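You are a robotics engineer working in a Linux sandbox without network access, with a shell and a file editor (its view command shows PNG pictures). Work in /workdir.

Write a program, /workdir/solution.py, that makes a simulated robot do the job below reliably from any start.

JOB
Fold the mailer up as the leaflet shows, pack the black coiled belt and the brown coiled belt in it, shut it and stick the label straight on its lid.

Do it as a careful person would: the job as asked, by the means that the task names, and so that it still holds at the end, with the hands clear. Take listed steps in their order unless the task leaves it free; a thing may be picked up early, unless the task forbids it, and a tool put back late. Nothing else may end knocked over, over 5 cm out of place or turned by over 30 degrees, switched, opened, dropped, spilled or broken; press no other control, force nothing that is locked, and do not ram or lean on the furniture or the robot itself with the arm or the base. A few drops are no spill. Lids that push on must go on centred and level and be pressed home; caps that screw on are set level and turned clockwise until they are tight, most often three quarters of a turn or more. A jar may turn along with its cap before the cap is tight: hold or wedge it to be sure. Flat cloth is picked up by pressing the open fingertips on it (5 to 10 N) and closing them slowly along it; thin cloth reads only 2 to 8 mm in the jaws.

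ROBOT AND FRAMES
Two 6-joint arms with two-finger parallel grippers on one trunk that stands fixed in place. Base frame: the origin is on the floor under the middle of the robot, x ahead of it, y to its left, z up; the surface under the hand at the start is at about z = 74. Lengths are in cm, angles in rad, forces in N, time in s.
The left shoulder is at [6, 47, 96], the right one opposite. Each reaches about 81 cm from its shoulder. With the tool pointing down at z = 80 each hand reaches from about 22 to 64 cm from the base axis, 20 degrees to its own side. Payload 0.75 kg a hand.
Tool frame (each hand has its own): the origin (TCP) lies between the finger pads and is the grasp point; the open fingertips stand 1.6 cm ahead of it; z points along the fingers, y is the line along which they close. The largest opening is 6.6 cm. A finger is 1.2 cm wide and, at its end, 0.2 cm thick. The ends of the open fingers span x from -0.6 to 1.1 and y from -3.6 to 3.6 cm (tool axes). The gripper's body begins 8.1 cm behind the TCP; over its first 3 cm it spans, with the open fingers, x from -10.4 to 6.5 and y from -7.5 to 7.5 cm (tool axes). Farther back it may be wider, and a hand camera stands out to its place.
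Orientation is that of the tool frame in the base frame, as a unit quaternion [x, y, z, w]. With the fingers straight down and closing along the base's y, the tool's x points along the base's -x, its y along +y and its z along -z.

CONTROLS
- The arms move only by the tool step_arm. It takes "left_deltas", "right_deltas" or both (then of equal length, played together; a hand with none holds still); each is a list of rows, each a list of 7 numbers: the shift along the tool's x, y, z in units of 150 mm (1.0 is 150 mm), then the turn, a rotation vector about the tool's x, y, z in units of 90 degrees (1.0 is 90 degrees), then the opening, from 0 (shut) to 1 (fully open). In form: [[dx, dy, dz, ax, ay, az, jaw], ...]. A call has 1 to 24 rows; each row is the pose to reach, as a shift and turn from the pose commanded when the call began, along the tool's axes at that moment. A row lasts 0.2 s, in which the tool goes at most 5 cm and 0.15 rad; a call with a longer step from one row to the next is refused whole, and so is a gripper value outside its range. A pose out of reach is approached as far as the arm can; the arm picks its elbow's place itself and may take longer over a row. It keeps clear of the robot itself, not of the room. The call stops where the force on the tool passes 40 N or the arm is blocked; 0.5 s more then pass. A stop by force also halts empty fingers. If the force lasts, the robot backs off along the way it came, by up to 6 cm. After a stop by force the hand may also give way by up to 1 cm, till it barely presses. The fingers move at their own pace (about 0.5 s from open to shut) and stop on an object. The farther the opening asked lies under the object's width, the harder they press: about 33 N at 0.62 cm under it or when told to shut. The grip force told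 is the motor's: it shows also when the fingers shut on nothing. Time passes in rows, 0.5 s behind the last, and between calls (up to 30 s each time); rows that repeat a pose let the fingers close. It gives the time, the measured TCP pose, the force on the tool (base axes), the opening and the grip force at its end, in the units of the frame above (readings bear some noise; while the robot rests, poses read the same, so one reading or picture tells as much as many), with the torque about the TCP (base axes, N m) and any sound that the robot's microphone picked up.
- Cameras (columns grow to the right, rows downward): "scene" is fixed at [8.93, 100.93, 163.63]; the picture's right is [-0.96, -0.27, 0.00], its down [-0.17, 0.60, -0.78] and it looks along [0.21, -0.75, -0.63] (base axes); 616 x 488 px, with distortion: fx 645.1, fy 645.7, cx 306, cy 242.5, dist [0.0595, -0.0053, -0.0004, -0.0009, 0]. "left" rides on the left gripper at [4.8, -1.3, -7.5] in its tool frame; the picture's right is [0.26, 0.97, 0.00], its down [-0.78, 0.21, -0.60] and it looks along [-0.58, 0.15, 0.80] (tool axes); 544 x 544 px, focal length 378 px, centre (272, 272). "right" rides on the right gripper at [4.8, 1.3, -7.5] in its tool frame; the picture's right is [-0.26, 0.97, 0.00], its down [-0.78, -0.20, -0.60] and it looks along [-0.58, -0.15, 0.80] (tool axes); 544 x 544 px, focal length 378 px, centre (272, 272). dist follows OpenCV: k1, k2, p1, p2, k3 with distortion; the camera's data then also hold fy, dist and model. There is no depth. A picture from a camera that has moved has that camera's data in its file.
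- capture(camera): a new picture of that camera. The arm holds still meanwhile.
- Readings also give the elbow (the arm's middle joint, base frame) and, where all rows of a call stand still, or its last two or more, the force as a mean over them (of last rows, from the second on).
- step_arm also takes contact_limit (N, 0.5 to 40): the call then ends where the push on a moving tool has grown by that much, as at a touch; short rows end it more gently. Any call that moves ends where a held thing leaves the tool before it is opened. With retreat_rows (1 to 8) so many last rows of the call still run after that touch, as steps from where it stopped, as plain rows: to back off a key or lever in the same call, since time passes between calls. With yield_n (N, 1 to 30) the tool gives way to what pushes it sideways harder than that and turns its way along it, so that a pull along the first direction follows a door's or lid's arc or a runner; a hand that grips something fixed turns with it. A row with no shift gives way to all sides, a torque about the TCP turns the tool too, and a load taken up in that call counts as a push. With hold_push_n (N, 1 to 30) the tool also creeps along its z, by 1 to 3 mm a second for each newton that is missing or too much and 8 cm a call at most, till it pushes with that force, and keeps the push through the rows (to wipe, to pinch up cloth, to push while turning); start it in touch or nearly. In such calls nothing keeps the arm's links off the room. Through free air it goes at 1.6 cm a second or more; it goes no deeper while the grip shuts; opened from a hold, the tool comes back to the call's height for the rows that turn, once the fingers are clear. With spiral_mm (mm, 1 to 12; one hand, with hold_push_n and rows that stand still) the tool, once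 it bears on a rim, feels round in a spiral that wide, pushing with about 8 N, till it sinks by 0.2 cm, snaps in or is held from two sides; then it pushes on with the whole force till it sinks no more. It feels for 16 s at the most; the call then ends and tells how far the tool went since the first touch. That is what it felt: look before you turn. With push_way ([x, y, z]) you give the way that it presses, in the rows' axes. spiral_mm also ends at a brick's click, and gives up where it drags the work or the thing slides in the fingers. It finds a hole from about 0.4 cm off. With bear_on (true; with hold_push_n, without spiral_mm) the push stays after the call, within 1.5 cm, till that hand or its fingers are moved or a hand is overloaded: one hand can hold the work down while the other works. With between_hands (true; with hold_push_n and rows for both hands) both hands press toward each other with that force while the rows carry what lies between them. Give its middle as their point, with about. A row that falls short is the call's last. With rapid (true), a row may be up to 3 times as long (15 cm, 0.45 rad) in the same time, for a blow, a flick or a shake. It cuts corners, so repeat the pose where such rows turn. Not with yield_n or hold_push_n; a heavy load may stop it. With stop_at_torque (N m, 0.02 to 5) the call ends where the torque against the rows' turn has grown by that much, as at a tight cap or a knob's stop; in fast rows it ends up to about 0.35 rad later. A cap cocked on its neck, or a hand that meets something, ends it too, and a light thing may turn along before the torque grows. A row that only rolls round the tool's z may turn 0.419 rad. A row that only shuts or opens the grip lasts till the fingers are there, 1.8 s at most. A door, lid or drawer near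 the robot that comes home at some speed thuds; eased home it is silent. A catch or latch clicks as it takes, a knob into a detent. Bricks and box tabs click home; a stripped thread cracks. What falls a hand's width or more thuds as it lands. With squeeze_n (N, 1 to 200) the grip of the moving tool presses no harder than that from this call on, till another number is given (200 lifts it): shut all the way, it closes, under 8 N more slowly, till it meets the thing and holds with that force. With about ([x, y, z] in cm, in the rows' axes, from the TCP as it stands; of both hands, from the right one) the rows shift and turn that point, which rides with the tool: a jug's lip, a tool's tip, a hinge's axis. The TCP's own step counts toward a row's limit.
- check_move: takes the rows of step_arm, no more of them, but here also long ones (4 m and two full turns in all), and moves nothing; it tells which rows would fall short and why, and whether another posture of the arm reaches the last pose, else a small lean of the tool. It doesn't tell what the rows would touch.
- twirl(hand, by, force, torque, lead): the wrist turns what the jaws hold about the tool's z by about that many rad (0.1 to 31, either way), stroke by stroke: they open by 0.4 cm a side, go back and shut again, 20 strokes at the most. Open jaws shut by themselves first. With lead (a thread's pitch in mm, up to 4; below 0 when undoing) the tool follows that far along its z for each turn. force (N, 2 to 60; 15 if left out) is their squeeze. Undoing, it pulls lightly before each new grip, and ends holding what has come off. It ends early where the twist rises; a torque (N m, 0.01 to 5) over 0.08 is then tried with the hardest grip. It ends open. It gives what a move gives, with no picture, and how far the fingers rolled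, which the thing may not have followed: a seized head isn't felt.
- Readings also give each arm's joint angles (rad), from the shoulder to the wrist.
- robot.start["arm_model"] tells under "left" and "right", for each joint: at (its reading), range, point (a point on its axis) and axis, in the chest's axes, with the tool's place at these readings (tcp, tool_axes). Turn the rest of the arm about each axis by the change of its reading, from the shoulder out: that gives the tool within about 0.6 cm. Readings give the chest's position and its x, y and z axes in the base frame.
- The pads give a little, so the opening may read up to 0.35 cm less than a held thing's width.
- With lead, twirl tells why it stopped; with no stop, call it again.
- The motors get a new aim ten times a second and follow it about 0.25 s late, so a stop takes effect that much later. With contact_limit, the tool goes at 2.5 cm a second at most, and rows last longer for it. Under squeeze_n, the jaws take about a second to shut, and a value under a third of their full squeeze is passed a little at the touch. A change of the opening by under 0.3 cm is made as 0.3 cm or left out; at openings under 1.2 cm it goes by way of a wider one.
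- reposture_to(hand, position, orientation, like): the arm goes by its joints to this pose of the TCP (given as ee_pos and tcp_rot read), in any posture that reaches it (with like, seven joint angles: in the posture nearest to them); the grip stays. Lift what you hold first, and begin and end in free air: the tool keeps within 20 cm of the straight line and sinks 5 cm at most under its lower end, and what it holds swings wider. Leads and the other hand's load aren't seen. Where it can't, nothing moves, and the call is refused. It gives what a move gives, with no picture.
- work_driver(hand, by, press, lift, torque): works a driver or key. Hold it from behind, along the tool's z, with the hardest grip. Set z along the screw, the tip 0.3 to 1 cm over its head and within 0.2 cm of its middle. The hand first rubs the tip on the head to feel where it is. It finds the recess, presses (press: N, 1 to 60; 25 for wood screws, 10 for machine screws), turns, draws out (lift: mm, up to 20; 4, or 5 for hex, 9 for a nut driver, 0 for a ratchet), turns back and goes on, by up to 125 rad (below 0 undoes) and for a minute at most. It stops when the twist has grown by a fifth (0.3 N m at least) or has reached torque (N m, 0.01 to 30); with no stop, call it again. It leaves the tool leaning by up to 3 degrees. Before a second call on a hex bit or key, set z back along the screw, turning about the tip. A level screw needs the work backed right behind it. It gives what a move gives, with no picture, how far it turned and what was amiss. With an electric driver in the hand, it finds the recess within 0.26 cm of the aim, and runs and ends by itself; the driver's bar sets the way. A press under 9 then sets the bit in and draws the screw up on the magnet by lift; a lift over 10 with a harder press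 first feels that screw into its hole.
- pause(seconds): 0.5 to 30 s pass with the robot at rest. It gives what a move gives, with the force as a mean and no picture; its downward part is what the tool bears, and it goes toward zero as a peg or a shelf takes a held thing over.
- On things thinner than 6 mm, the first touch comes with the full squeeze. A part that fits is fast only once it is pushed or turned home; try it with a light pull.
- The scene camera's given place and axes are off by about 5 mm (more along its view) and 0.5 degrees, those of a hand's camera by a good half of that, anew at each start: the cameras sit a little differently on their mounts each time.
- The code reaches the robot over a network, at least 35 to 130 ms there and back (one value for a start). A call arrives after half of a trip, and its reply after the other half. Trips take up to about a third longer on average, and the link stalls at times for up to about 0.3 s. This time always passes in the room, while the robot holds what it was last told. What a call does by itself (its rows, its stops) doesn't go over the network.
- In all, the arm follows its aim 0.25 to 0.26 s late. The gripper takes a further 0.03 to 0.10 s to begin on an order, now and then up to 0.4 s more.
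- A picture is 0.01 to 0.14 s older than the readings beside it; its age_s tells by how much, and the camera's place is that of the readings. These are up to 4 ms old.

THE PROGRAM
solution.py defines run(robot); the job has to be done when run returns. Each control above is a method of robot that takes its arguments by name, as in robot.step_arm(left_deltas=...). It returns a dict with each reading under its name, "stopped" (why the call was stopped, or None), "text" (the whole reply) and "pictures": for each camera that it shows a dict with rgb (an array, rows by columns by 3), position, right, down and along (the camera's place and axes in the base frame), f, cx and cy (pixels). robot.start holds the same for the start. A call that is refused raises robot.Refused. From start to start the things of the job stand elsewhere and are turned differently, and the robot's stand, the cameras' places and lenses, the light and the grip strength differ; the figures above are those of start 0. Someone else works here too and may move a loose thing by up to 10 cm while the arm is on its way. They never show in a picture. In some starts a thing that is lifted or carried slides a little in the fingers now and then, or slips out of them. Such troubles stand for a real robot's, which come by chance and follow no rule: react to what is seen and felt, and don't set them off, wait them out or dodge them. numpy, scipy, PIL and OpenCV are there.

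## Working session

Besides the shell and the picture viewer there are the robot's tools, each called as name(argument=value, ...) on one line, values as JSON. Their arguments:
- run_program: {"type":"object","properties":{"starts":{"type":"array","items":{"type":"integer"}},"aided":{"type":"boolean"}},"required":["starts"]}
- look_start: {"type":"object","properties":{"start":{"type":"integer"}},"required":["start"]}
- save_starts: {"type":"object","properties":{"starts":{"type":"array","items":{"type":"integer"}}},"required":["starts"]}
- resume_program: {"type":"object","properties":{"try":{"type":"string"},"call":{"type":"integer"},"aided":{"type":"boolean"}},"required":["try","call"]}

Start 0 reads:
time_s: 0.0
left_ee_pos: [31.13, 16.82, 105.71]
left_tcp_rot: [0.001, 1.0, 0.006, -0.004]
left_contact_force: [-0.3, 1.1, 0.4]
left_torque: [0.0, 0.01, -0.01]
left_finger_gap: 6.59
left_grasp_force: 0.1
left_joint angles: [0.876, 0.122, 0.0, 1.426, 0.0, 1.607, 0.874]
left_elbow: [12.08, 39.61, 125.0]
right_ee_pos: [33.75, -10.14, 101.28]
right_tcp_rot: [-0.002, 1.0, -0.006, -0.004]
right_contact_force: [-0.6, 0.1, 0.0]
right_torque: [0.0, -0.01, -0.03]
right_finger_gap: 6.59
right_grasp_force: 0.0
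right_joint angles: [0.925, 0.372, 0.0, 1.216, 0.0, 1.569, 0.92]
right_elbow: [15.91, -33.9, 121.81]
chest position: [-0.0, 0.01, 95.99]
chest axes: [[1.0, 0.0, 0.0], [0.0, 1.0, 0.0], [0.0, 0.0, 1.0]]
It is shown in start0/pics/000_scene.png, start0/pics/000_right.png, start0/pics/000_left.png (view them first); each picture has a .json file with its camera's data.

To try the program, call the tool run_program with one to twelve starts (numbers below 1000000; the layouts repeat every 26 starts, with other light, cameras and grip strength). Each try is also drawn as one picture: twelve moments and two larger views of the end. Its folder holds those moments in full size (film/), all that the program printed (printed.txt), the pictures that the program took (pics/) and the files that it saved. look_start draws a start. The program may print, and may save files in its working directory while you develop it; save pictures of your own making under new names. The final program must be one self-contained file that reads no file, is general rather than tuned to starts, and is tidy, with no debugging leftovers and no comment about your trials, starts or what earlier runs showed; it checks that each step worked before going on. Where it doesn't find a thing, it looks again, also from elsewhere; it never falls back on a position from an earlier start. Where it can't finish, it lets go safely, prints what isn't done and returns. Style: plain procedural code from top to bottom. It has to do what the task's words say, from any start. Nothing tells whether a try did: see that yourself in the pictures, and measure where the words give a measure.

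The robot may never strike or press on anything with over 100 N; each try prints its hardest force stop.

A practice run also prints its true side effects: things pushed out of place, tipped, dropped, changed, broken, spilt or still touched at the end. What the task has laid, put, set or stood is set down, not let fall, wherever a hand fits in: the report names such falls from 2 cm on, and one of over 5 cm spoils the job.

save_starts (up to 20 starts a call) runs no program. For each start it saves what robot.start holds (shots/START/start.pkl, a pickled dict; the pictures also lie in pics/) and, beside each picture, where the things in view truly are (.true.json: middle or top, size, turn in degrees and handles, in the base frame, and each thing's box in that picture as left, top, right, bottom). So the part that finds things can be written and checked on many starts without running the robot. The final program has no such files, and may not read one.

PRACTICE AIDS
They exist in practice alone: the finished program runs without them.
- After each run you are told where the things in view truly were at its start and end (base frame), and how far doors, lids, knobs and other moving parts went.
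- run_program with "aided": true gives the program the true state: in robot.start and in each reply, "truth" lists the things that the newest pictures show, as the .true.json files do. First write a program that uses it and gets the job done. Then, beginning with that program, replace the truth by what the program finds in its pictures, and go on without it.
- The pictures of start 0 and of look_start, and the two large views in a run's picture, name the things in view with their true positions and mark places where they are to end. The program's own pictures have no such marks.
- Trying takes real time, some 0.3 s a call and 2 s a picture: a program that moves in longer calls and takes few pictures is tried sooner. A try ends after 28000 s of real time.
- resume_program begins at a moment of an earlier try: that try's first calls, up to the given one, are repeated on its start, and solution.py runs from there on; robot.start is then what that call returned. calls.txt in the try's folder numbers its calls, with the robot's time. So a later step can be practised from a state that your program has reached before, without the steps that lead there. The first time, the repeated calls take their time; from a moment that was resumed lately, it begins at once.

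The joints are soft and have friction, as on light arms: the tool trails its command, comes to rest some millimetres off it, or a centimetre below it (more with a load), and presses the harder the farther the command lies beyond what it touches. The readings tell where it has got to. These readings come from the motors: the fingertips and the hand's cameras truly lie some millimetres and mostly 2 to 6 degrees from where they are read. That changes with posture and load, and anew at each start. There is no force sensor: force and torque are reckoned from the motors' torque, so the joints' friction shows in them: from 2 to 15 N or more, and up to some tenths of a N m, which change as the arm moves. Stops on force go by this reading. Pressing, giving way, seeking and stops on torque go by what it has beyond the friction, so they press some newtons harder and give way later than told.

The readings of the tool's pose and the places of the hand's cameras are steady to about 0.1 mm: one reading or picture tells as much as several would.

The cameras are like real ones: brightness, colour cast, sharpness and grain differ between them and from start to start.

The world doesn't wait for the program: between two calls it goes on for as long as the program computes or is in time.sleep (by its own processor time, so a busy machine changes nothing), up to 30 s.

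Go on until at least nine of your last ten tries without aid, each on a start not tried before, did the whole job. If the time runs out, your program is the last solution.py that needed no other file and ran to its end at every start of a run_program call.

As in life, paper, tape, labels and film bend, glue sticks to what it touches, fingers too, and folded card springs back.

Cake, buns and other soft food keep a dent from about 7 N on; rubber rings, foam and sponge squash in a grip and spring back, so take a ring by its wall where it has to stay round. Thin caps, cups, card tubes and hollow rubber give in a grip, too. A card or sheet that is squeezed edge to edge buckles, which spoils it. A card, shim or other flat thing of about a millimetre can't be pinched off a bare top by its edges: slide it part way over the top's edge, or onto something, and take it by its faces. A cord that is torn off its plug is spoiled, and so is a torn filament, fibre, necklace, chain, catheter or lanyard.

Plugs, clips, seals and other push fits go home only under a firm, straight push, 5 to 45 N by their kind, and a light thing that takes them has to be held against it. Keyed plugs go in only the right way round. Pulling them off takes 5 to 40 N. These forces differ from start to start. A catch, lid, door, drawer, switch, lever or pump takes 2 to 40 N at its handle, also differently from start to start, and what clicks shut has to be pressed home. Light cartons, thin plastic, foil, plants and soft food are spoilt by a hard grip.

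```bash
cd /workdir; ls -laR . | head -50; cat start0/pics/*.json; nproc; free -g; python3 -V
```

```text
.:
total 16
drwxr-xr-x  4 agent agent 4096 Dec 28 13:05 .
drwxr-xr-x 22 root  root  4096 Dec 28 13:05 ..
drwxr-xr-x  2 agent agent 4096 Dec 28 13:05 pics
drwxr-xr-x  3 agent agent 4096 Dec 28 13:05 start0

./pics:
total 8
drwxr-xr-x 2 agent agent 4096 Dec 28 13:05 .
drwxr-xr-x 4 agent agent 4096 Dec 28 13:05 ..

./start0:
total 12
drwxr-xr-x 3 agent agent 4096 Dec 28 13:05 .
drwxr-xr-x 4 agent agent 4096 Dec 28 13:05 ..
drwxr-xr-x 2 agent agent 4096 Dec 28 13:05 pics

./start0/pics:
total 1276
drwxr-xr-x 2 agent agent   4096 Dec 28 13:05 .
drwxr-xr-x 3 agent agent   4096 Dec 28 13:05 ..
-rw-r--r-- 1 agent agent    196 Jan  1  1970 000_left.json
-rw-r--r-- 1 agent agent 421477 Jan  1  1970 000_left.png
-rw-r--r-- 1 agent agent    198 Jan  1  1970 000_right.json
-rw-r--r-- 1 agent agent 435328 Jan  1  1970 000_right.png
-rw-r--r-- 1 agent agent    277 Jan  1  1970 000_scene.json
-rw-r--r-- 1 agent agent 424895 Jan  1  1970 000_scene.png
{"position": [26.36, 15.42, 113.19], "right": [-0.2524, 0.9675, 0.0154], "down": [0.7817, 0.1946, 0.5926], "along": [0.5704, 0.1616, -0.8053], "f": 378.0, "cx": 272.0, "cy": 272.0, "age_s": 0.087}{"position": [28.91, -8.86, 108.85], "right": [0.2527, 0.9675, -0.0131], "down": [0.7821, -0.1963, 0.5913], "along": [0.5695, -0.1596, -0.8063], "f": 378.0, "cx": 272.0, "cy": 272.0, "age_s": 0.084}{"position": [8.93, 100.93, 163.63], "right": [-0.9622, -0.2722, 0.0], "down": [-0.1708, 0.6038, -0.7786], "along": [0.2119, -0.7492, -0.6275], "f": 645.1, "cx": 306.0, "cy": 242.5, "fy": 645.7, "dist": [0.0595, -0.0053, -0.0004, -0.0009, 0], "model": "radial", "age_s": 0.076}2
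               total        used        free      shared  buff/cache   available
Mem:               3           0           3           0           0           3
Swap:              0           0           0
Python 3.13.15
```

View /workdir/start0/pics/000_scene.png

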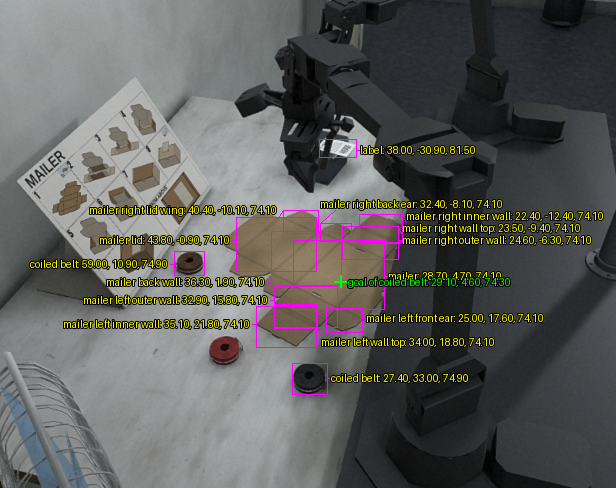

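View /workdir/start0/pics/000_right.png

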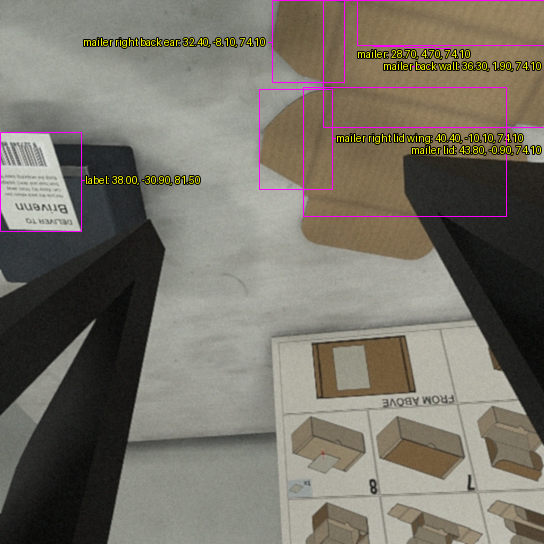

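View /workdir/start0/pics/000_left.png

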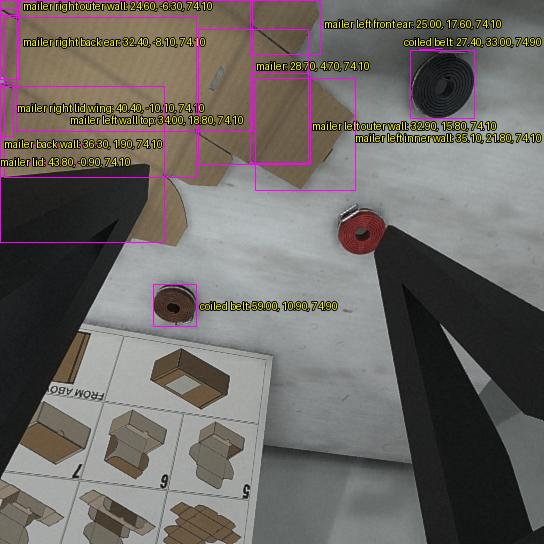

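save_starts(starts=[0,1,2,3,4,5,6,7,8,9,10,11,12,13,14,15,16,17,18,19])

```text
shots/0: start.pkl, pics/000_scene.true.json, pics/000_right.true.json, pics/000_left.true.json
shots/1: start.pkl, pics/000_scene.true.json, pics/000_right.true.json, pics/000_left.true.json
shots/2: start.pkl, pics/000_scene.true.json, pics/000_right.true.json, pics/000_left.true.json
shots/3: start.pkl, pics/000_scene.true.json, pics/000_right.true.json, pics/000_left.true.json
shots/4: start.pkl, pics/000_scene.true.json, pics/000_right.true.json, pics/000_left.true.json
shots/5: start.pkl, pics/000_scene.true.json, pics/000_right.true.json, pics/000_left.true.json
shots/6: start.pkl, pics/000_scene.true.json, pics/000_right.true.json, pics/000_left.true.json
shots/7: start.pkl, pics/000_scene.true.json, pics/000_right.true.json, pics/000_left.true.json
shots/8: start.pkl, pics/000_scene.true.json, pics/000_right.true.json, pics/000_left.true.json
shots/9: start.pkl, pics/000_scene.true.json, pics/000_right.true.json, pics/000_left.true.json
shots/10: start.pkl, pics/000_scene.true.json, pics/000_right.true.json, pics/000_left.true.json
shots/11: start.pkl, pics/000_scene.true.json, pics/000_right.true.json, pics/000_left.true.json
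shots/12: start.pkl, pics/000_scene.true.json, pics/000_right.true.json, pics/000_left.true.json
shots/13: start.pkl, pics/000_scene.true.json, pics/000_right.true.json, pics/000_left.true.json
shots/14: start.pkl, pics/000_scene.true.json, pics/000_right.true.json, pics/000_left.true.json
shots/15: start.pkl, pics/000_scene.true.json, pics/000_right.true.json, pics/000_left.true.json
shots/16: start.pkl, pics/000_scene.true.json, pics/000_right.true.json, pics/000_left.true.json
shots/17: start.pkl, pics/000_scene.true.json, pics/000_right.true.json, pics/000_left.true.json
shots/18: start.pkl, pics/000_scene.true.json, pics/000_right.true.json, pics/000_left.true.json
shots/19: start.pkl, pics/000_scene.true.json, pics/000_right.true.json, pics/000_left.true.json
```

save_starts(starts=[20,21,22,23,24,25])

```text
shots/20: start.pkl, pics/000_scene.true.json, pics/000_right.true.json, pics/000_left.true.json
shots/21: start.pkl, pics/000_scene.true.json, pics/000_right.true.json, pics/000_left.true.json
shots/22: start.pkl, pics/000_scene.true.json, pics/000_right.true.json, pics/000_left.true.json
shots/23: start.pkl, pics/000_scene.true.json, pics/000_right.true.json, pics/000_left.true.json
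shots/24: start.pkl, pics/000_scene.true.json, pics/000_right.true.json, pics/000_left.true.json
shots/25: start.pkl, pics/000_scene.true.json, pics/000_right.true.json, pics/000_left.true.json
```

```bash
cd /workdir; ls shots/0 shots/0/pics; cat shots/0/pics/000_scene.true.json; echo; python3 -c "
import pickle
s=pickle.load(open('shots/0/start.pkl','rb'))
for k,v in s.items():
    if k=='pictures':
        for c,p in v.items(): print(c,{a:(b if a!='rgb' else b.shape) for a,b in p.items()})
    else: print(k,':',v)
"; pip list 2>/dev/null
```

```text
shots/0:
pics
start.pkl

shots/0/pics:
000_left.json
000_left.png
000_left.true.json
000_right.json
000_right.png
000_right.true.json
000_scene.json
000_scene.png
000_scene.true.json
{"time_s": 0.0, "things": [{"name": "mailer", "centre": [28.7, 4.7, 74.1], "size": [17.6, 10.3, 0.3], "yaw": -110.0, "tilt": 0, "foot_top_z": [74.0, 74.3], "box": [293, 240, 384, 309]}, {"name": "coiled belt", "centre": [27.4, 33.0, 74.9], "size": [5.6, 5.2, 1.8], "yaw": -168.0, "tilt": 0, "foot_top_z": [74.0, 75.8], "box": [292, 363, 327, 394]}, {"name": "mailer inside", "top": [29.1, 4.6, 74.3], "size": [13.2, 7.6], "yaw": -110.0}, {"name": "coiled belt", "centre": [59.0, 10.9, 74.9], "size": [5.6, 5.2, 1.8], "yaw": 33.0, "tilt": 0, "foot_top_z": [74.0, 75.8], "box": [174, 251, 204, 275]}, {"name": "label", "centre": [38.0, -30.9, 81.5], "size": [6.0, 8.0, 0.0], "yaw": -101.0, "tilt": 0, "foot_top_z": [81.5, 81.6], "box": [319, 139, 356, 157]}, {"name": "mailer right back ear", "centre": [32.4, -8.1, 74.1], "handles": [[31.5, -9.6, 74.1]], "moves": "turns", "axis": [-0.94, 0.35, 0.0], "pivot": [33.4, -6.1, 74.1], "now": 0.0, "shut_open": [90.0, 0.0], "box": [320, 223, 351, 241]}, {"name": "mailer right lid wing", "centre": [40.4, -10.1, 74.1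], "handles": [[40.6, -12.4, 74.1]], "moves": "turns", "axis": [-0.94, 0.35, 0.0], "pivot": [40.9, -8.0, 74.1], "now": 0.0, "shut_open": [90.0, 0.0], "box": [283, 210, 318, 233]}, {"name": "mailer right outer wall", "centre": [24.6, -6.3, 74.1], "moves": "turns", "axis": [-0.94, 0.35, 0.0], "pivot": [25.7, -3.6, 74.1], "now": -0.0, "shut_open": [90.0, 0.0], "box": [342, 226, 398, 259]}, {"name": "mailer right wall top", "centre": [23.5, -9.4, 74.1], "moves": "turns", "axis": [-0.94, 0.35, 0.0], "pivot": [23.6, -9.1, 74.1], "now": -0.0, "shut_open": [90.0, 0.0], "box": [357, 226, 398, 243]}, {"name": "mailer right inner wall", "centre": [22.4, -12.4, 74.1], "handles": [[21.6, -14.4, 74.1]], "moves": "turns", "axis": [-0.94, 0.35, 0.0], "pivot": [23.4, -9.7, 74.1], "now": -0.0, "shut_open": [90.0, 0.0], "box": [359, 214, 402, 242]}, {"name": "mailer back wall", "centre": [36.3, 1.9, 74.1], "moves": "turns", "axis": [-0.35, -0.94, 0.0], "pivot": [33.6, 2.9, 74.1], "now": -0.0, "shut_open": [90.0, 0.0], "box": [271, 231, 341, 285]}, {"name": "mailer lid", "centre": [43.8, -0.9, 74.1], "moves": "turns", "axis": [-0.35, -0.94, 0.0], "pivot": [39.1, 0.9, 74.1], "now": -0.0, "shut_open": [90.0, 0.0], "box": [236, 217, 316, 271]}, {"name": "mailer left outer wall", "centre": [32.9, 15.8, 74.1], "moves": "turns", "axis": [0.94, -0.35, 0.0], "pivot": [31.8, 13.0, 74.1], "now": -0.0, "shut_open": [90.0, 0.0], "box": [274, 286, 337, 327]}, {"name": "mailer left wall top", "centre": [34.0, 18.8, 74.1], "moves": "turns", "axis": [0.94, -0.35, 0.0], "pivot": [33.9, 18.5, 74.1], "now": -0.0, "shut_open": [90.0, 0.0], "box": [274, 304, 317, 328]}, {"name": "mailer left front ear", "centre": [25.0, 17.6, 74.1], "handles": [[26.0, 19.0, 74.1]], "moves": "turns", "axis": [0.94, -0.35, 0.0],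 "pivot": [24.0, 15.5, 74.1], "now": -0.0, "shut_open": [90.0, 0.0], "box": [326, 308, 362, 332]}, {"name": "mailer left inner wall", "centre": [35.1, 21.8, 74.1], "handles": [[35.9, 23.8, 74.1]], "moves": "turns", "axis": [0.94, -0.35, 0.0], "pivot": [34.1, 19.1, 74.1], "now": -0.0, "shut_open": [90.0, 0.0], "box": [256, 306, 316, 347]}]}
stopped : None
text : time_s: 0.0
left_ee_pos: [31.13, 16.82, 105.71]
left_tcp_rot: [0.001, 1.0, 0.006, -0.004]
left_contact_force: [-0.3, 1.1, 0.4]
left_torque: [0.0, 0.01, -0.01]
left_finger_gap: 6.59
left_grasp_force: 0.1
left_joint angles: [0.876, 0.122, 0.0, 1.426, 0.0, 1.607, 0.874]
left_elbow: [12.08, 39.61, 125.0]
right_ee_pos: [33.75, -10.14, 101.28]
right_tcp_rot: [-0.002, 1.0, -0.006, -0.004]
right_contact_force: [-0.6, 0.1, 0.0]
right_torque: [0.0, -0.01, -0.03]
right_finger_gap: 6.59
right_grasp_force: 0.0
right_joint angles: [0.925, 0.372, 0.0, 1.216, 0.0, 1.569, 0.92]
right_elbow: [15.91, -33.9, 121.81]
chest position: [-0.0, 0.01, 95.99]
chest axes: [[1.0, 0.0, 0.0], [0.0, 1.0, 0.0], [0.0, 0.0, 1.0]]
time_s : 0.0
left_ee_pos : [31.13, 16.82, 105.71]
left_tcp_rot : [0.001, 1.0, 0.006, -0.004]
left_contact_force : [-0.3, 1.1, 0.4]
left_torque : [0.0, 0.01, -0.01]
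left_finger_gap : 6.59
left_grasp_force : 0.1
left_joint angles : [0.876, 0.122, 0.0, 1.426, 0.0, 1.607, 0.874]
left_elbow : [12.08, 39.61, 125.0]
right_ee_pos : [33.75, -10.14, 101.28]
right_tcp_rot : [-0.002, 1.0, -0.006, -0.004]
right_contact_force : [-0.6, 0.1, 0.0]
right_torque : [0.0, -0.01, -0.03]
right_finger_gap : 6.59
right_grasp_force : 0.0
right_joint angles : [0.925, 0.372, 0.0, 1.216, 0.0, 1.569, 0.92]
right_elbow : [15.91, -33.9, 121.81]
chest position : [-0.0, 0.01, 95.99]
chest axes : [[1.0, 0.0, 0.0], [0.0, 1.0, 0.0], [0.0, 0.0, 1.0]]
scene {'position': array([  8.93, 100.93, 163.63]), 'right': array([-0.9622, -0.2722,  0.    ]), 'down': array([-0.1708,  0.6038, -0.7786]), 'along': array([ 0.2119, -0.7492, -0.6275]), 'f': 645.1, 'cx': 306.0, 'cy': 242.5, 'fy': 645.7, 'dist': array([ 0.0595, -0.0053, -0.0004, -0.0009,  0.    ]), 'model': 'radial', 'age_s': 0.076, 'rgb': (488, 616, 3)}
right {'position': array([ 28.91,  -8.86, 108.85]), 'right': array([ 0.2527,  0.9675, -0.0131]), 'down': array([ 0.7821, -0.1963,  0.5913]), 'along': array([ 0.5695, -0.1596, -0.8063]), 'f': 378.0, 'cx': 272.0, 'cy': 272.0, 'age_s': 0.084, 'rgb': (544, 544, 3)}
left {'position': array([ 26.36,  15.42, 113.19]), 'right': array([-0.2524,  0.9675,  0.0154]), 'down': array([0.7817, 0.1946, 0.5926]), 'along': array([ 0.5704,  0.1616, -0.8053]), 'f': 378.0, 'cx': 272.0, 'cy': 272.0, 'age_s': 0.087, 'rgb': (544, 544, 3)}
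arm_model : {'left': {'at': [0.87685, 0.12252, 0.0, 1.42663, -0.00052, 1.60762, 0.87389], 'range': [[-3.05433, 3.05433], [-1.81514, 1.22173], [0.0, 0.0], [0.03491, 3.10669], [-3.05433, 3.05433], [-1.8326, 2.19911], [-3.05433, 3.05433]], 'point': [[6.0, 47.0, -4.8], [6.0, 47.0, 0.0], [6.0, 47.0, 0.0], [12.13, 39.64, 29.05], [24.91, 24.27, 29.48], [31.31, 16.58, 29.69], [31.21, 16.71, 19.22]], 'axis': [[0.0, 0.0, -1.0], [0.7687, 0.6396, 0.0], [0.0, 0.0, 0.0], [0.7687, 0.6396, 0.0], [-0.6394, 0.7685, -0.0216], [0.7687, 0.6396, 0.0004], [0.0093, -0.0119, 0.9999]], 'slides': [False, False, False, False, False, False, False], 'tcp': [31.13, 16.82, 9.72], 'tool_axes': [[-1.0, 0.0021, 0.0086], [0.0022, 0.9999, 0.0119], [-0.0085, 0.0119, -0.9999]]}, 'right': {'at': [0.9252, 0.37193, 0.0, 1.21632, 0.00052, 1.56957, 0.91996], 'range': [[-3.05433, 3.05433], [-1.81514, 1.22173], [0.0, 0.0], [0.03491, 3.10669], [-3.05433, 3.05433], [-1.8326, 2.19911], [-3.05433, 3.05433]], 'point': [[6.0, -47.0, -4.81], [6.0, -47.0, 0.0], [6.0, -47.0, 0.0], [15.9, -33.86, 25.78], [27.93, -17.89, 25.43], [33.94, -9.9, 25.26], [33.84, -10.03, 14.79]], 'axis': [[0.0, 0.0, 1.0], [-0.7988, 0.6016, 0.0], [0.0, 0.0, 0.0], [-0.7988, 0.6016, 0.0], [0.6016, 0.7986, -0.0175], [-0.7988, 0.6017, 0.0005], [-0.0103, -0.0127, -0.9999]], 'slides': [False, False, False, False, False, False, False], 'tcp': [33.75, -10.15, 5.29], 'tool_axes': [[-0.9999, -0.0043, 0.0095], [-0.0045, 0.9999, -0.0127], [-0.0095, -0.0127, -0.9999]]}}
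```

```bash
cd /workdir; mkdir -p tmp; python3 -c "
import json,glob
from PIL import Image
for s in range(26):
    print('--',s)
    seen={}
    for c in ['scene','left','right']:
        for t in json.load(open(f'shots/{s}/pics/000_{c}.true.json'))['things']:
            k=(t['name'],tuple(t.get('centre',t.get('top'))))
            seen[k]=t
    for k,t in seen.items():
        if 'moves' not in t: print('  ',t['name'],k[1],t['size'],t['yaw'])
for g in range(3):
    W=Image.new('RGB',(616*3,488*3))
    for i in range(9):
        s=g*9+i
        if s<26:
            im=Image.open(f'shots/{s}/pics/000_scene.png'); W.paste(im,(616*(i%3),488*(i//3)))
    W.save(f'tmp/sheet{g}.png')
"; python3 -c "import numpy,scipy,cv2,PIL;print(numpy.__version__,scipy.__version__,cv2.__version__,PIL.__version__)"; python3 -c "import matplotlib" ; python3 -c "import mujoco"
```

```text
-- 0
   mailer (28.7, 4.7, 74.1) [17.6, 10.3, 0.3] -110.0
   coiled belt (27.4, 33.0, 74.9) [5.6, 5.2, 1.8] -168.0
   mailer inside (29.1, 4.6, 74.3) [13.2, 7.6] -110.0
   coiled belt (59.0, 10.9, 74.9) [5.6, 5.2, 1.8] 33.0
   label (38.0, -30.9, 81.5) [6.0, 8.0, 0.0] -101.0
-- 1
   mailer (37.0, -4.6, 74.1) [17.6, 10.3, 0.3] -124.0
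   coiled belt (55.3, 24.9, 74.9) [5.6, 5.2, 1.8] 30.0
   mailer inside (37.3, -4.8, 74.3) [13.2, 7.6] -124.0
   coiled belt (30.1, 36.6, 74.9) [5.6, 5.2, 1.8] -123.0
   label (43.9, -31.5, 81.5) [6.0, 8.0, 0.0] -128.0
   coiled belt (43.4, 30.8, 74.9) [5.6, 5.2, 1.8] -130.0
-- 2
   mailer (25.0, 2.1, 74.1) [17.6, 10.3, 0.3] -92.0
   coiled belt (50.4, 24.0, 74.9) [5.6, 5.2, 1.8] 82.0
   mailer inside (25.4, 2.1, 74.3) [13.2, 7.6] -92.0
   coiled belt (40.7, 21.7, 74.9) [5.6, 5.2, 1.8] 128.0
   label (32.5, -27.9, 81.5) [6.0, 8.0, 0.0] -67.0
   label feeder (36.4, -26.2, 77.7) [12.0, 11.8, 7.5] -67.0
-- 3
   mailer (34.5, -0.2, 74.1) [17.6, 10.3, 0.3] -122.0
   coiled belt (57.8, 29.9, 74.9) [5.6, 5.2, 1.8] -177.0
   mailer inside (34.8, -0.4, 74.3) [13.2, 7.6] -122.0
   coiled belt (34.8, 22.9, 74.9) [5.6, 5.2, 1.8] 113.0
   label (34.4, -30.5, 81.5) [6.0, 8.0, 0.0] -71.0
   coiled belt (43.4, 35.8, 74.9) [5.6, 5.2, 1.8] -130.0
-- 4
   mailer (28.3, 7.5, 74.1) [17.6, 10.3, 0.3] -107.0
   coiled belt (52.2, 20.6, 74.9) [5.6, 5.2, 1.8] 123.0
   mailer inside (28.6, 7.3, 74.3) [13.2, 7.6] -107.0
   coiled belt (52.3, 30.2, 74.9) [5.6, 5.2, 1.8] 98.0
   label (41.1, -31.9, 81.5) [6.0, 8.0, 0.0] -53.0
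-- 5
   mailer (34.6, -2.6, 74.1) [17.6, 10.3, 0.3] -73.0
   coiled belt (48.4, 22.2, 74.9) [5.6, 5.2, 1.8] 87.0
   mailer inside (35.0, -2.4, 74.3) [13.2, 7.6] -73.0
   coiled belt (68.5, 34.0, 74.9) [5.6, 5.2, 1.8] 136.0
   label (54.5, -35.3, 81.5) [6.0, 8.0, 0.0] -95.0
-- 6
   mailer (38.4, -1.3, 74.1) [17.6, 10.3, 0.3] -83.0
   coiled belt (36.1, 33.1, 74.9) [5.6, 5.2, 1.8] -99.0
   mailer inside (38.8, -1.2, 74.3) [13.2, 7.6] -83.0
   coiled belt (50.4, 21.1, 74.9) [5.6, 5.2, 1.8] -51.0
   label (61.4, -34.3, 81.5) [6.0, 8.0, 0.0] -121.0
-- 7
   mailer (34.3, 11.7, 74.1) [17.6, 10.3, 0.3] -101.0
   coiled belt (29.0, 36.3, 74.9) [5.6, 5.2, 1.8] -64.0
   mailer inside (34.7, 11.6, 74.3) [13.2, 7.6] -101.0
   coiled belt (28.1, 56.9, 74.9) [5.6, 5.2, 1.8] -73.0
   label (55.5, -19.9, 81.5) [6.0, 8.0, 0.0] -82.0
   coiled belt (43.4, 45.8, 74.9) [5.6, 5.2, 1.8] -130.0
-- 8
   mailer (30.3, -2.6, 74.1) [17.6, 10.3, 0.3] -127.0
   coiled belt (33.3, 37.0, 74.9) [5.6, 5.2, 1.8] -68.0
   mailer inside (30.7, -2.8, 74.3) [13.2, 7.6] -127.0
   coiled belt (54.1, 15.9, 74.9) [5.6, 5.2, 1.8] 148.0
   label (52.1, -27.5, 81.5) [6.0, 8.0, 0.0] -100.0
-- 9
   mailer (35.7, 5.9, 74.1) [17.6, 10.3, 0.3] -94.0
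   coiled belt (58.0, 30.3, 74.9) [5.6, 5.2, 1.8] -62.0
   mailer inside (36.1, 5.9, 74.3) [13.2, 7.6] -94.0
   coiled belt (61.2, 15.0, 74.9) [5.6, 5.2, 1.8] -19.0
   label (32.1, -29.2, 81.5) [6.0, 8.0, 0.0] -97.0
   coiled belt (43.4, 30.8, 74.9) [5.6, 5.2, 1.8] -130.0
-- 10
   mailer (35.2, 0.5, 74.1) [17.6, 10.3, 0.3] -118.0
   coiled belt (58.6, 22.7, 74.9) [5.6, 5.2, 1.8] 33.0
   mailer inside (35.5, 0.3, 74.3) [13.2, 7.6] -118.0
   coiled belt (30.9, 26.8, 74.9) [5.6, 5.2, 1.8] 33.0
   label (56.8, -32.9, 81.5) [6.0, 8.0, 0.0] -73.0
-- 11
   mailer (34.1, -4.6, 74.1) [17.6, 10.3, 0.3] -75.0
   coiled belt (29.9, 41.6, 74.9) [5.6, 5.2, 1.8] 114.0
   mailer inside (34.5, -4.5, 74.3) [13.2, 7.6] -75.0
   coiled belt (55.1, 24.7, 74.9) [5.6, 5.2, 1.8] -73.0
   label (52.3, -30.6, 81.5) [6.0, 8.0, 0.0] -112.0
   coiled belt (43.4, 30.8, 74.9) [5.6, 5.2, 1.8] -130.0
-- 12
   mailer (22.7, -0.1, 74.1) [17.6, 10.3, 0.3] -86.0
   coiled belt (29.0, 35.3, 74.9) [5.6, 5.2, 1.8] -44.0
   mailer inside (23.1, 0.0, 74.3) [13.2, 7.6] -86.0
   coiled belt (58.8, 30.0, 74.9) [5.6, 5.2, 1.8] -67.0
   label (45.4, -28.1, 81.5) [6.0, 8.0, 0.0] -80.0
-- 13
   mailer (35.5, 10.7, 74.1) [17.6, 10.3, 0.3] -108.0
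   coiled belt (27.7, 33.9, 74.9) [5.6, 5.2, 1.8] 91.0
   mailer inside (35.9, 10.6, 74.3) [13.2, 7.6] -108.0
   coiled belt (63.2, 28.2, 74.9) [5.6, 5.2, 1.8] -100.0
   label (57.7, -28.1, 81.5) [6.0, 8.0, 0.0] -106.0
   coiled belt (48.4, 35.8, 74.9) [5.6, 5.2, 1.8] -130.0
-- 14
   mailer (32.5, 7.8, 74.1) [17.6, 10.3, 0.3] -115.0
   coiled belt (52.5, 46.4, 74.9) [5.6, 5.2, 1.8] 90.0
   mailer inside (32.8, 7.6, 74.3) [13.2, 7.6] -115.0
   coiled belt (53.4, 19.2, 74.9) [5.6, 5.2, 1.8] 160.0
   label (51.5, -16.2, 81.5) [6.0, 8.0, 0.0] -68.0
-- 15
   mailer (29.9, 9.2, 74.1) [17.6, 10.3, 0.3] -71.0
   coiled belt (27.8, 47.3, 74.9) [5.6, 5.2, 1.8] -160.0
   mailer inside (30.3, 9.3, 74.3) [13.2, 7.6] -71.0
   coiled belt (56.6, 23.1, 74.9) [5.6, 5.2, 1.8] 23.0
   label (37.6, -23.8, 81.5) [6.0, 8.0, 0.0] -61.0
   label feeder (41.3, -21.7, 77.7) [12.0, 11.8, 7.5] -61.0
-- 16
   mailer (33.0, -4.0, 74.1) [17.6, 10.3, 0.3] -86.0
   coiled belt (28.6, 34.5, 74.9) [5.6, 5.2, 1.8] 44.0
   mailer inside (33.4, -4.0, 74.3) [13.2, 7.6] -86.0
   coiled belt (37.9, 41.9, 74.9) [5.6, 5.2, 1.8] 134.0
   label (45.4, -30.7, 81.5) [6.0, 8.0, 0.0] -123.0
   coiled belt (43.4, 30.8, 74.9) [5.6, 5.2, 1.8] -130.0
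-- 17
   mailer (37.1, 8.1, 74.1) [17.6, 10.3, 0.3] -119.0
   coiled belt (60.0, 22.9, 74.9) [5.6, 5.2, 1.8] 76.0
   mailer inside (37.4, 7.9, 74.3) [13.2, 7.6] -119.0
   coiled belt (52.8, 40.4, 74.9) [5.6, 5.2, 1.8] 120.0
   label (32.7, -28.8, 81.5) [6.0, 8.0, 0.0] -76.0
   coiled belt (43.4, 40.8, 74.9) [5.6, 5.2, 1.8] -130.0
-- 18
   mailer (33.5, 2.5, 74.1) [17.6, 10.3, 0.3] -117.0
   coiled belt (32.3, 29.9, 74.9) [5.6, 5.2, 1.8] 158.0
   mailer inside (33.9, 2.3, 74.3) [13.2, 7.6] -117.0
   coiled belt (44.1, 48.6, 74.9) [5.6, 5.2, 1.8] -51.0
   label (54.1, -31.8, 81.5) [6.0, 8.0, 0.0] -80.0
   coiled belt (43.4, 35.8, 74.9) [5.6, 5.2, 1.8] -130.0
-- 19
   mailer (35.6, 20.2, 74.1) [17.6, 10.3, 0.3] -107.0
   coiled belt (63.9, 28.4, 74.9) [5.6, 5.2, 1.8] -149.0
   mailer inside (36.0, 20.1, 74.3) [13.2, 7.6] -107.0
   coiled belt (64.5, 38.2, 74.9) [5.6, 5.2, 1.8] 26.0
   label (49.4, -21.5, 81.5) [6.0, 8.0, 0.0] -126.0
   coiled belt (48.4, 40.8, 74.9) [5.6, 5.2, 1.8] -130.0
-- 20
   mailer (33.8, 1.6, 74.1) [17.6, 10.3, 0.3] -84.0
   coiled belt (61.7, 25.5, 74.9) [5.6, 5.2, 1.8] -159.0
   mailer inside (34.2, 1.7, 74.3) [13.2, 7.6] -84.0
   coiled belt (31.9, 36.9, 74.9) [5.6, 5.2, 1.8] 130.0
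   label (37.5, -29.2, 81.5) [6.0, 8.0, 0.0] -101.0
   coiled belt (48.4, 30.8, 74.9) [5.6, 5.2, 1.8] -130.0
-- 21
   mailer (25.0, 6.3, 74.1) [17.6, 10.3, 0.3] -115.0
   coiled belt (30.2, 31.7, 74.9) [5.6, 5.2, 1.8] -88.0
   mailer inside (25.3, 6.1, 74.3) [13.2, 7.6] -115.0
   coiled belt (48.4, 23.9, 74.9) [5.6, 5.2, 1.8] -45.0
   label (40.9, -19.2, 81.5) [6.0, 8.0, 0.0] -113.0
   coiled belt (38.4, 40.8, 74.9) [5.6, 5.2, 1.8] -130.0
-- 22
   mailer (35.8, 5.5, 74.1) [17.6, 10.3, 0.3] -59.0
   coiled belt (27.1, 32.4, 74.9) [5.6, 5.2, 1.8] -81.0
   mailer inside (36.2, 5.7, 74.3) [13.2, 7.6] -59.0
   coiled belt (55.5, 34.0, 74.9) [5.6, 5.2, 1.8] 162.0
   label (29.9, -32.8, 81.5) [6.0, 8.0, 0.0] -90.0
-- 23
   mailer (33.1, 8.4, 74.1) [17.6, 10.3, 0.3] -89.0
   coiled belt (63.9, 22.3, 74.9) [5.6, 5.2, 1.8] -74.0
   mailer inside (33.5, 8.4, 74.3) [13.2, 7.6] -89.0
   coiled belt (46.9, 26.3, 74.9) [5.6, 5.2, 1.8] -61.0
   label (49.8, -27.4, 81.5) [6.0, 8.0, 0.0] -73.0
-- 24
   mailer (31.6, 7.8, 74.1) [17.6, 10.3, 0.3] -72.0
   coiled belt (34.2, 46.2, 74.9) [5.6, 5.2, 1.8] -89.0
   mailer inside (32.0, 7.9, 74.3) [13.2, 7.6] -72.0
   coiled belt (29.7, 36.5, 74.9) [5.6, 5.2, 1.8] 74.0
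   label (37.1, -29.0, 81.5) [6.0, 8.0, 0.0] -89.0
   coiled belt (43.4, 40.8, 74.9) [5.6, 5.2, 1.8] -130.0
-- 25
   mailer (37.7, -1.6, 74.1) [17.6, 10.3, 0.3] -147.0
   coiled belt (59.2, 15.9, 74.9) [5.6, 5.2, 1.8] 114.0
   mailer inside (37.9, -1.9, 74.3) [13.2, 7.6] -147.0
   coiled belt (63.2, -20.6, 74.9) [5.6, 5.2, 1.8] 4.0
   label (34.5, -32.3, 81.5) [6.0, 8.0, 0.0] -134.0
   label feeder (37.6, -35.3, 77.7) [12.0, 11.8, 7.5] -134.0
2.3.5 1.16.1 4.12.0 12.3.0Traceback (most recent call last):
  File "<string>", line 1, in <module>
    import matplotlib
ModuleNotFoundError: No module named 'matplotlib'
```

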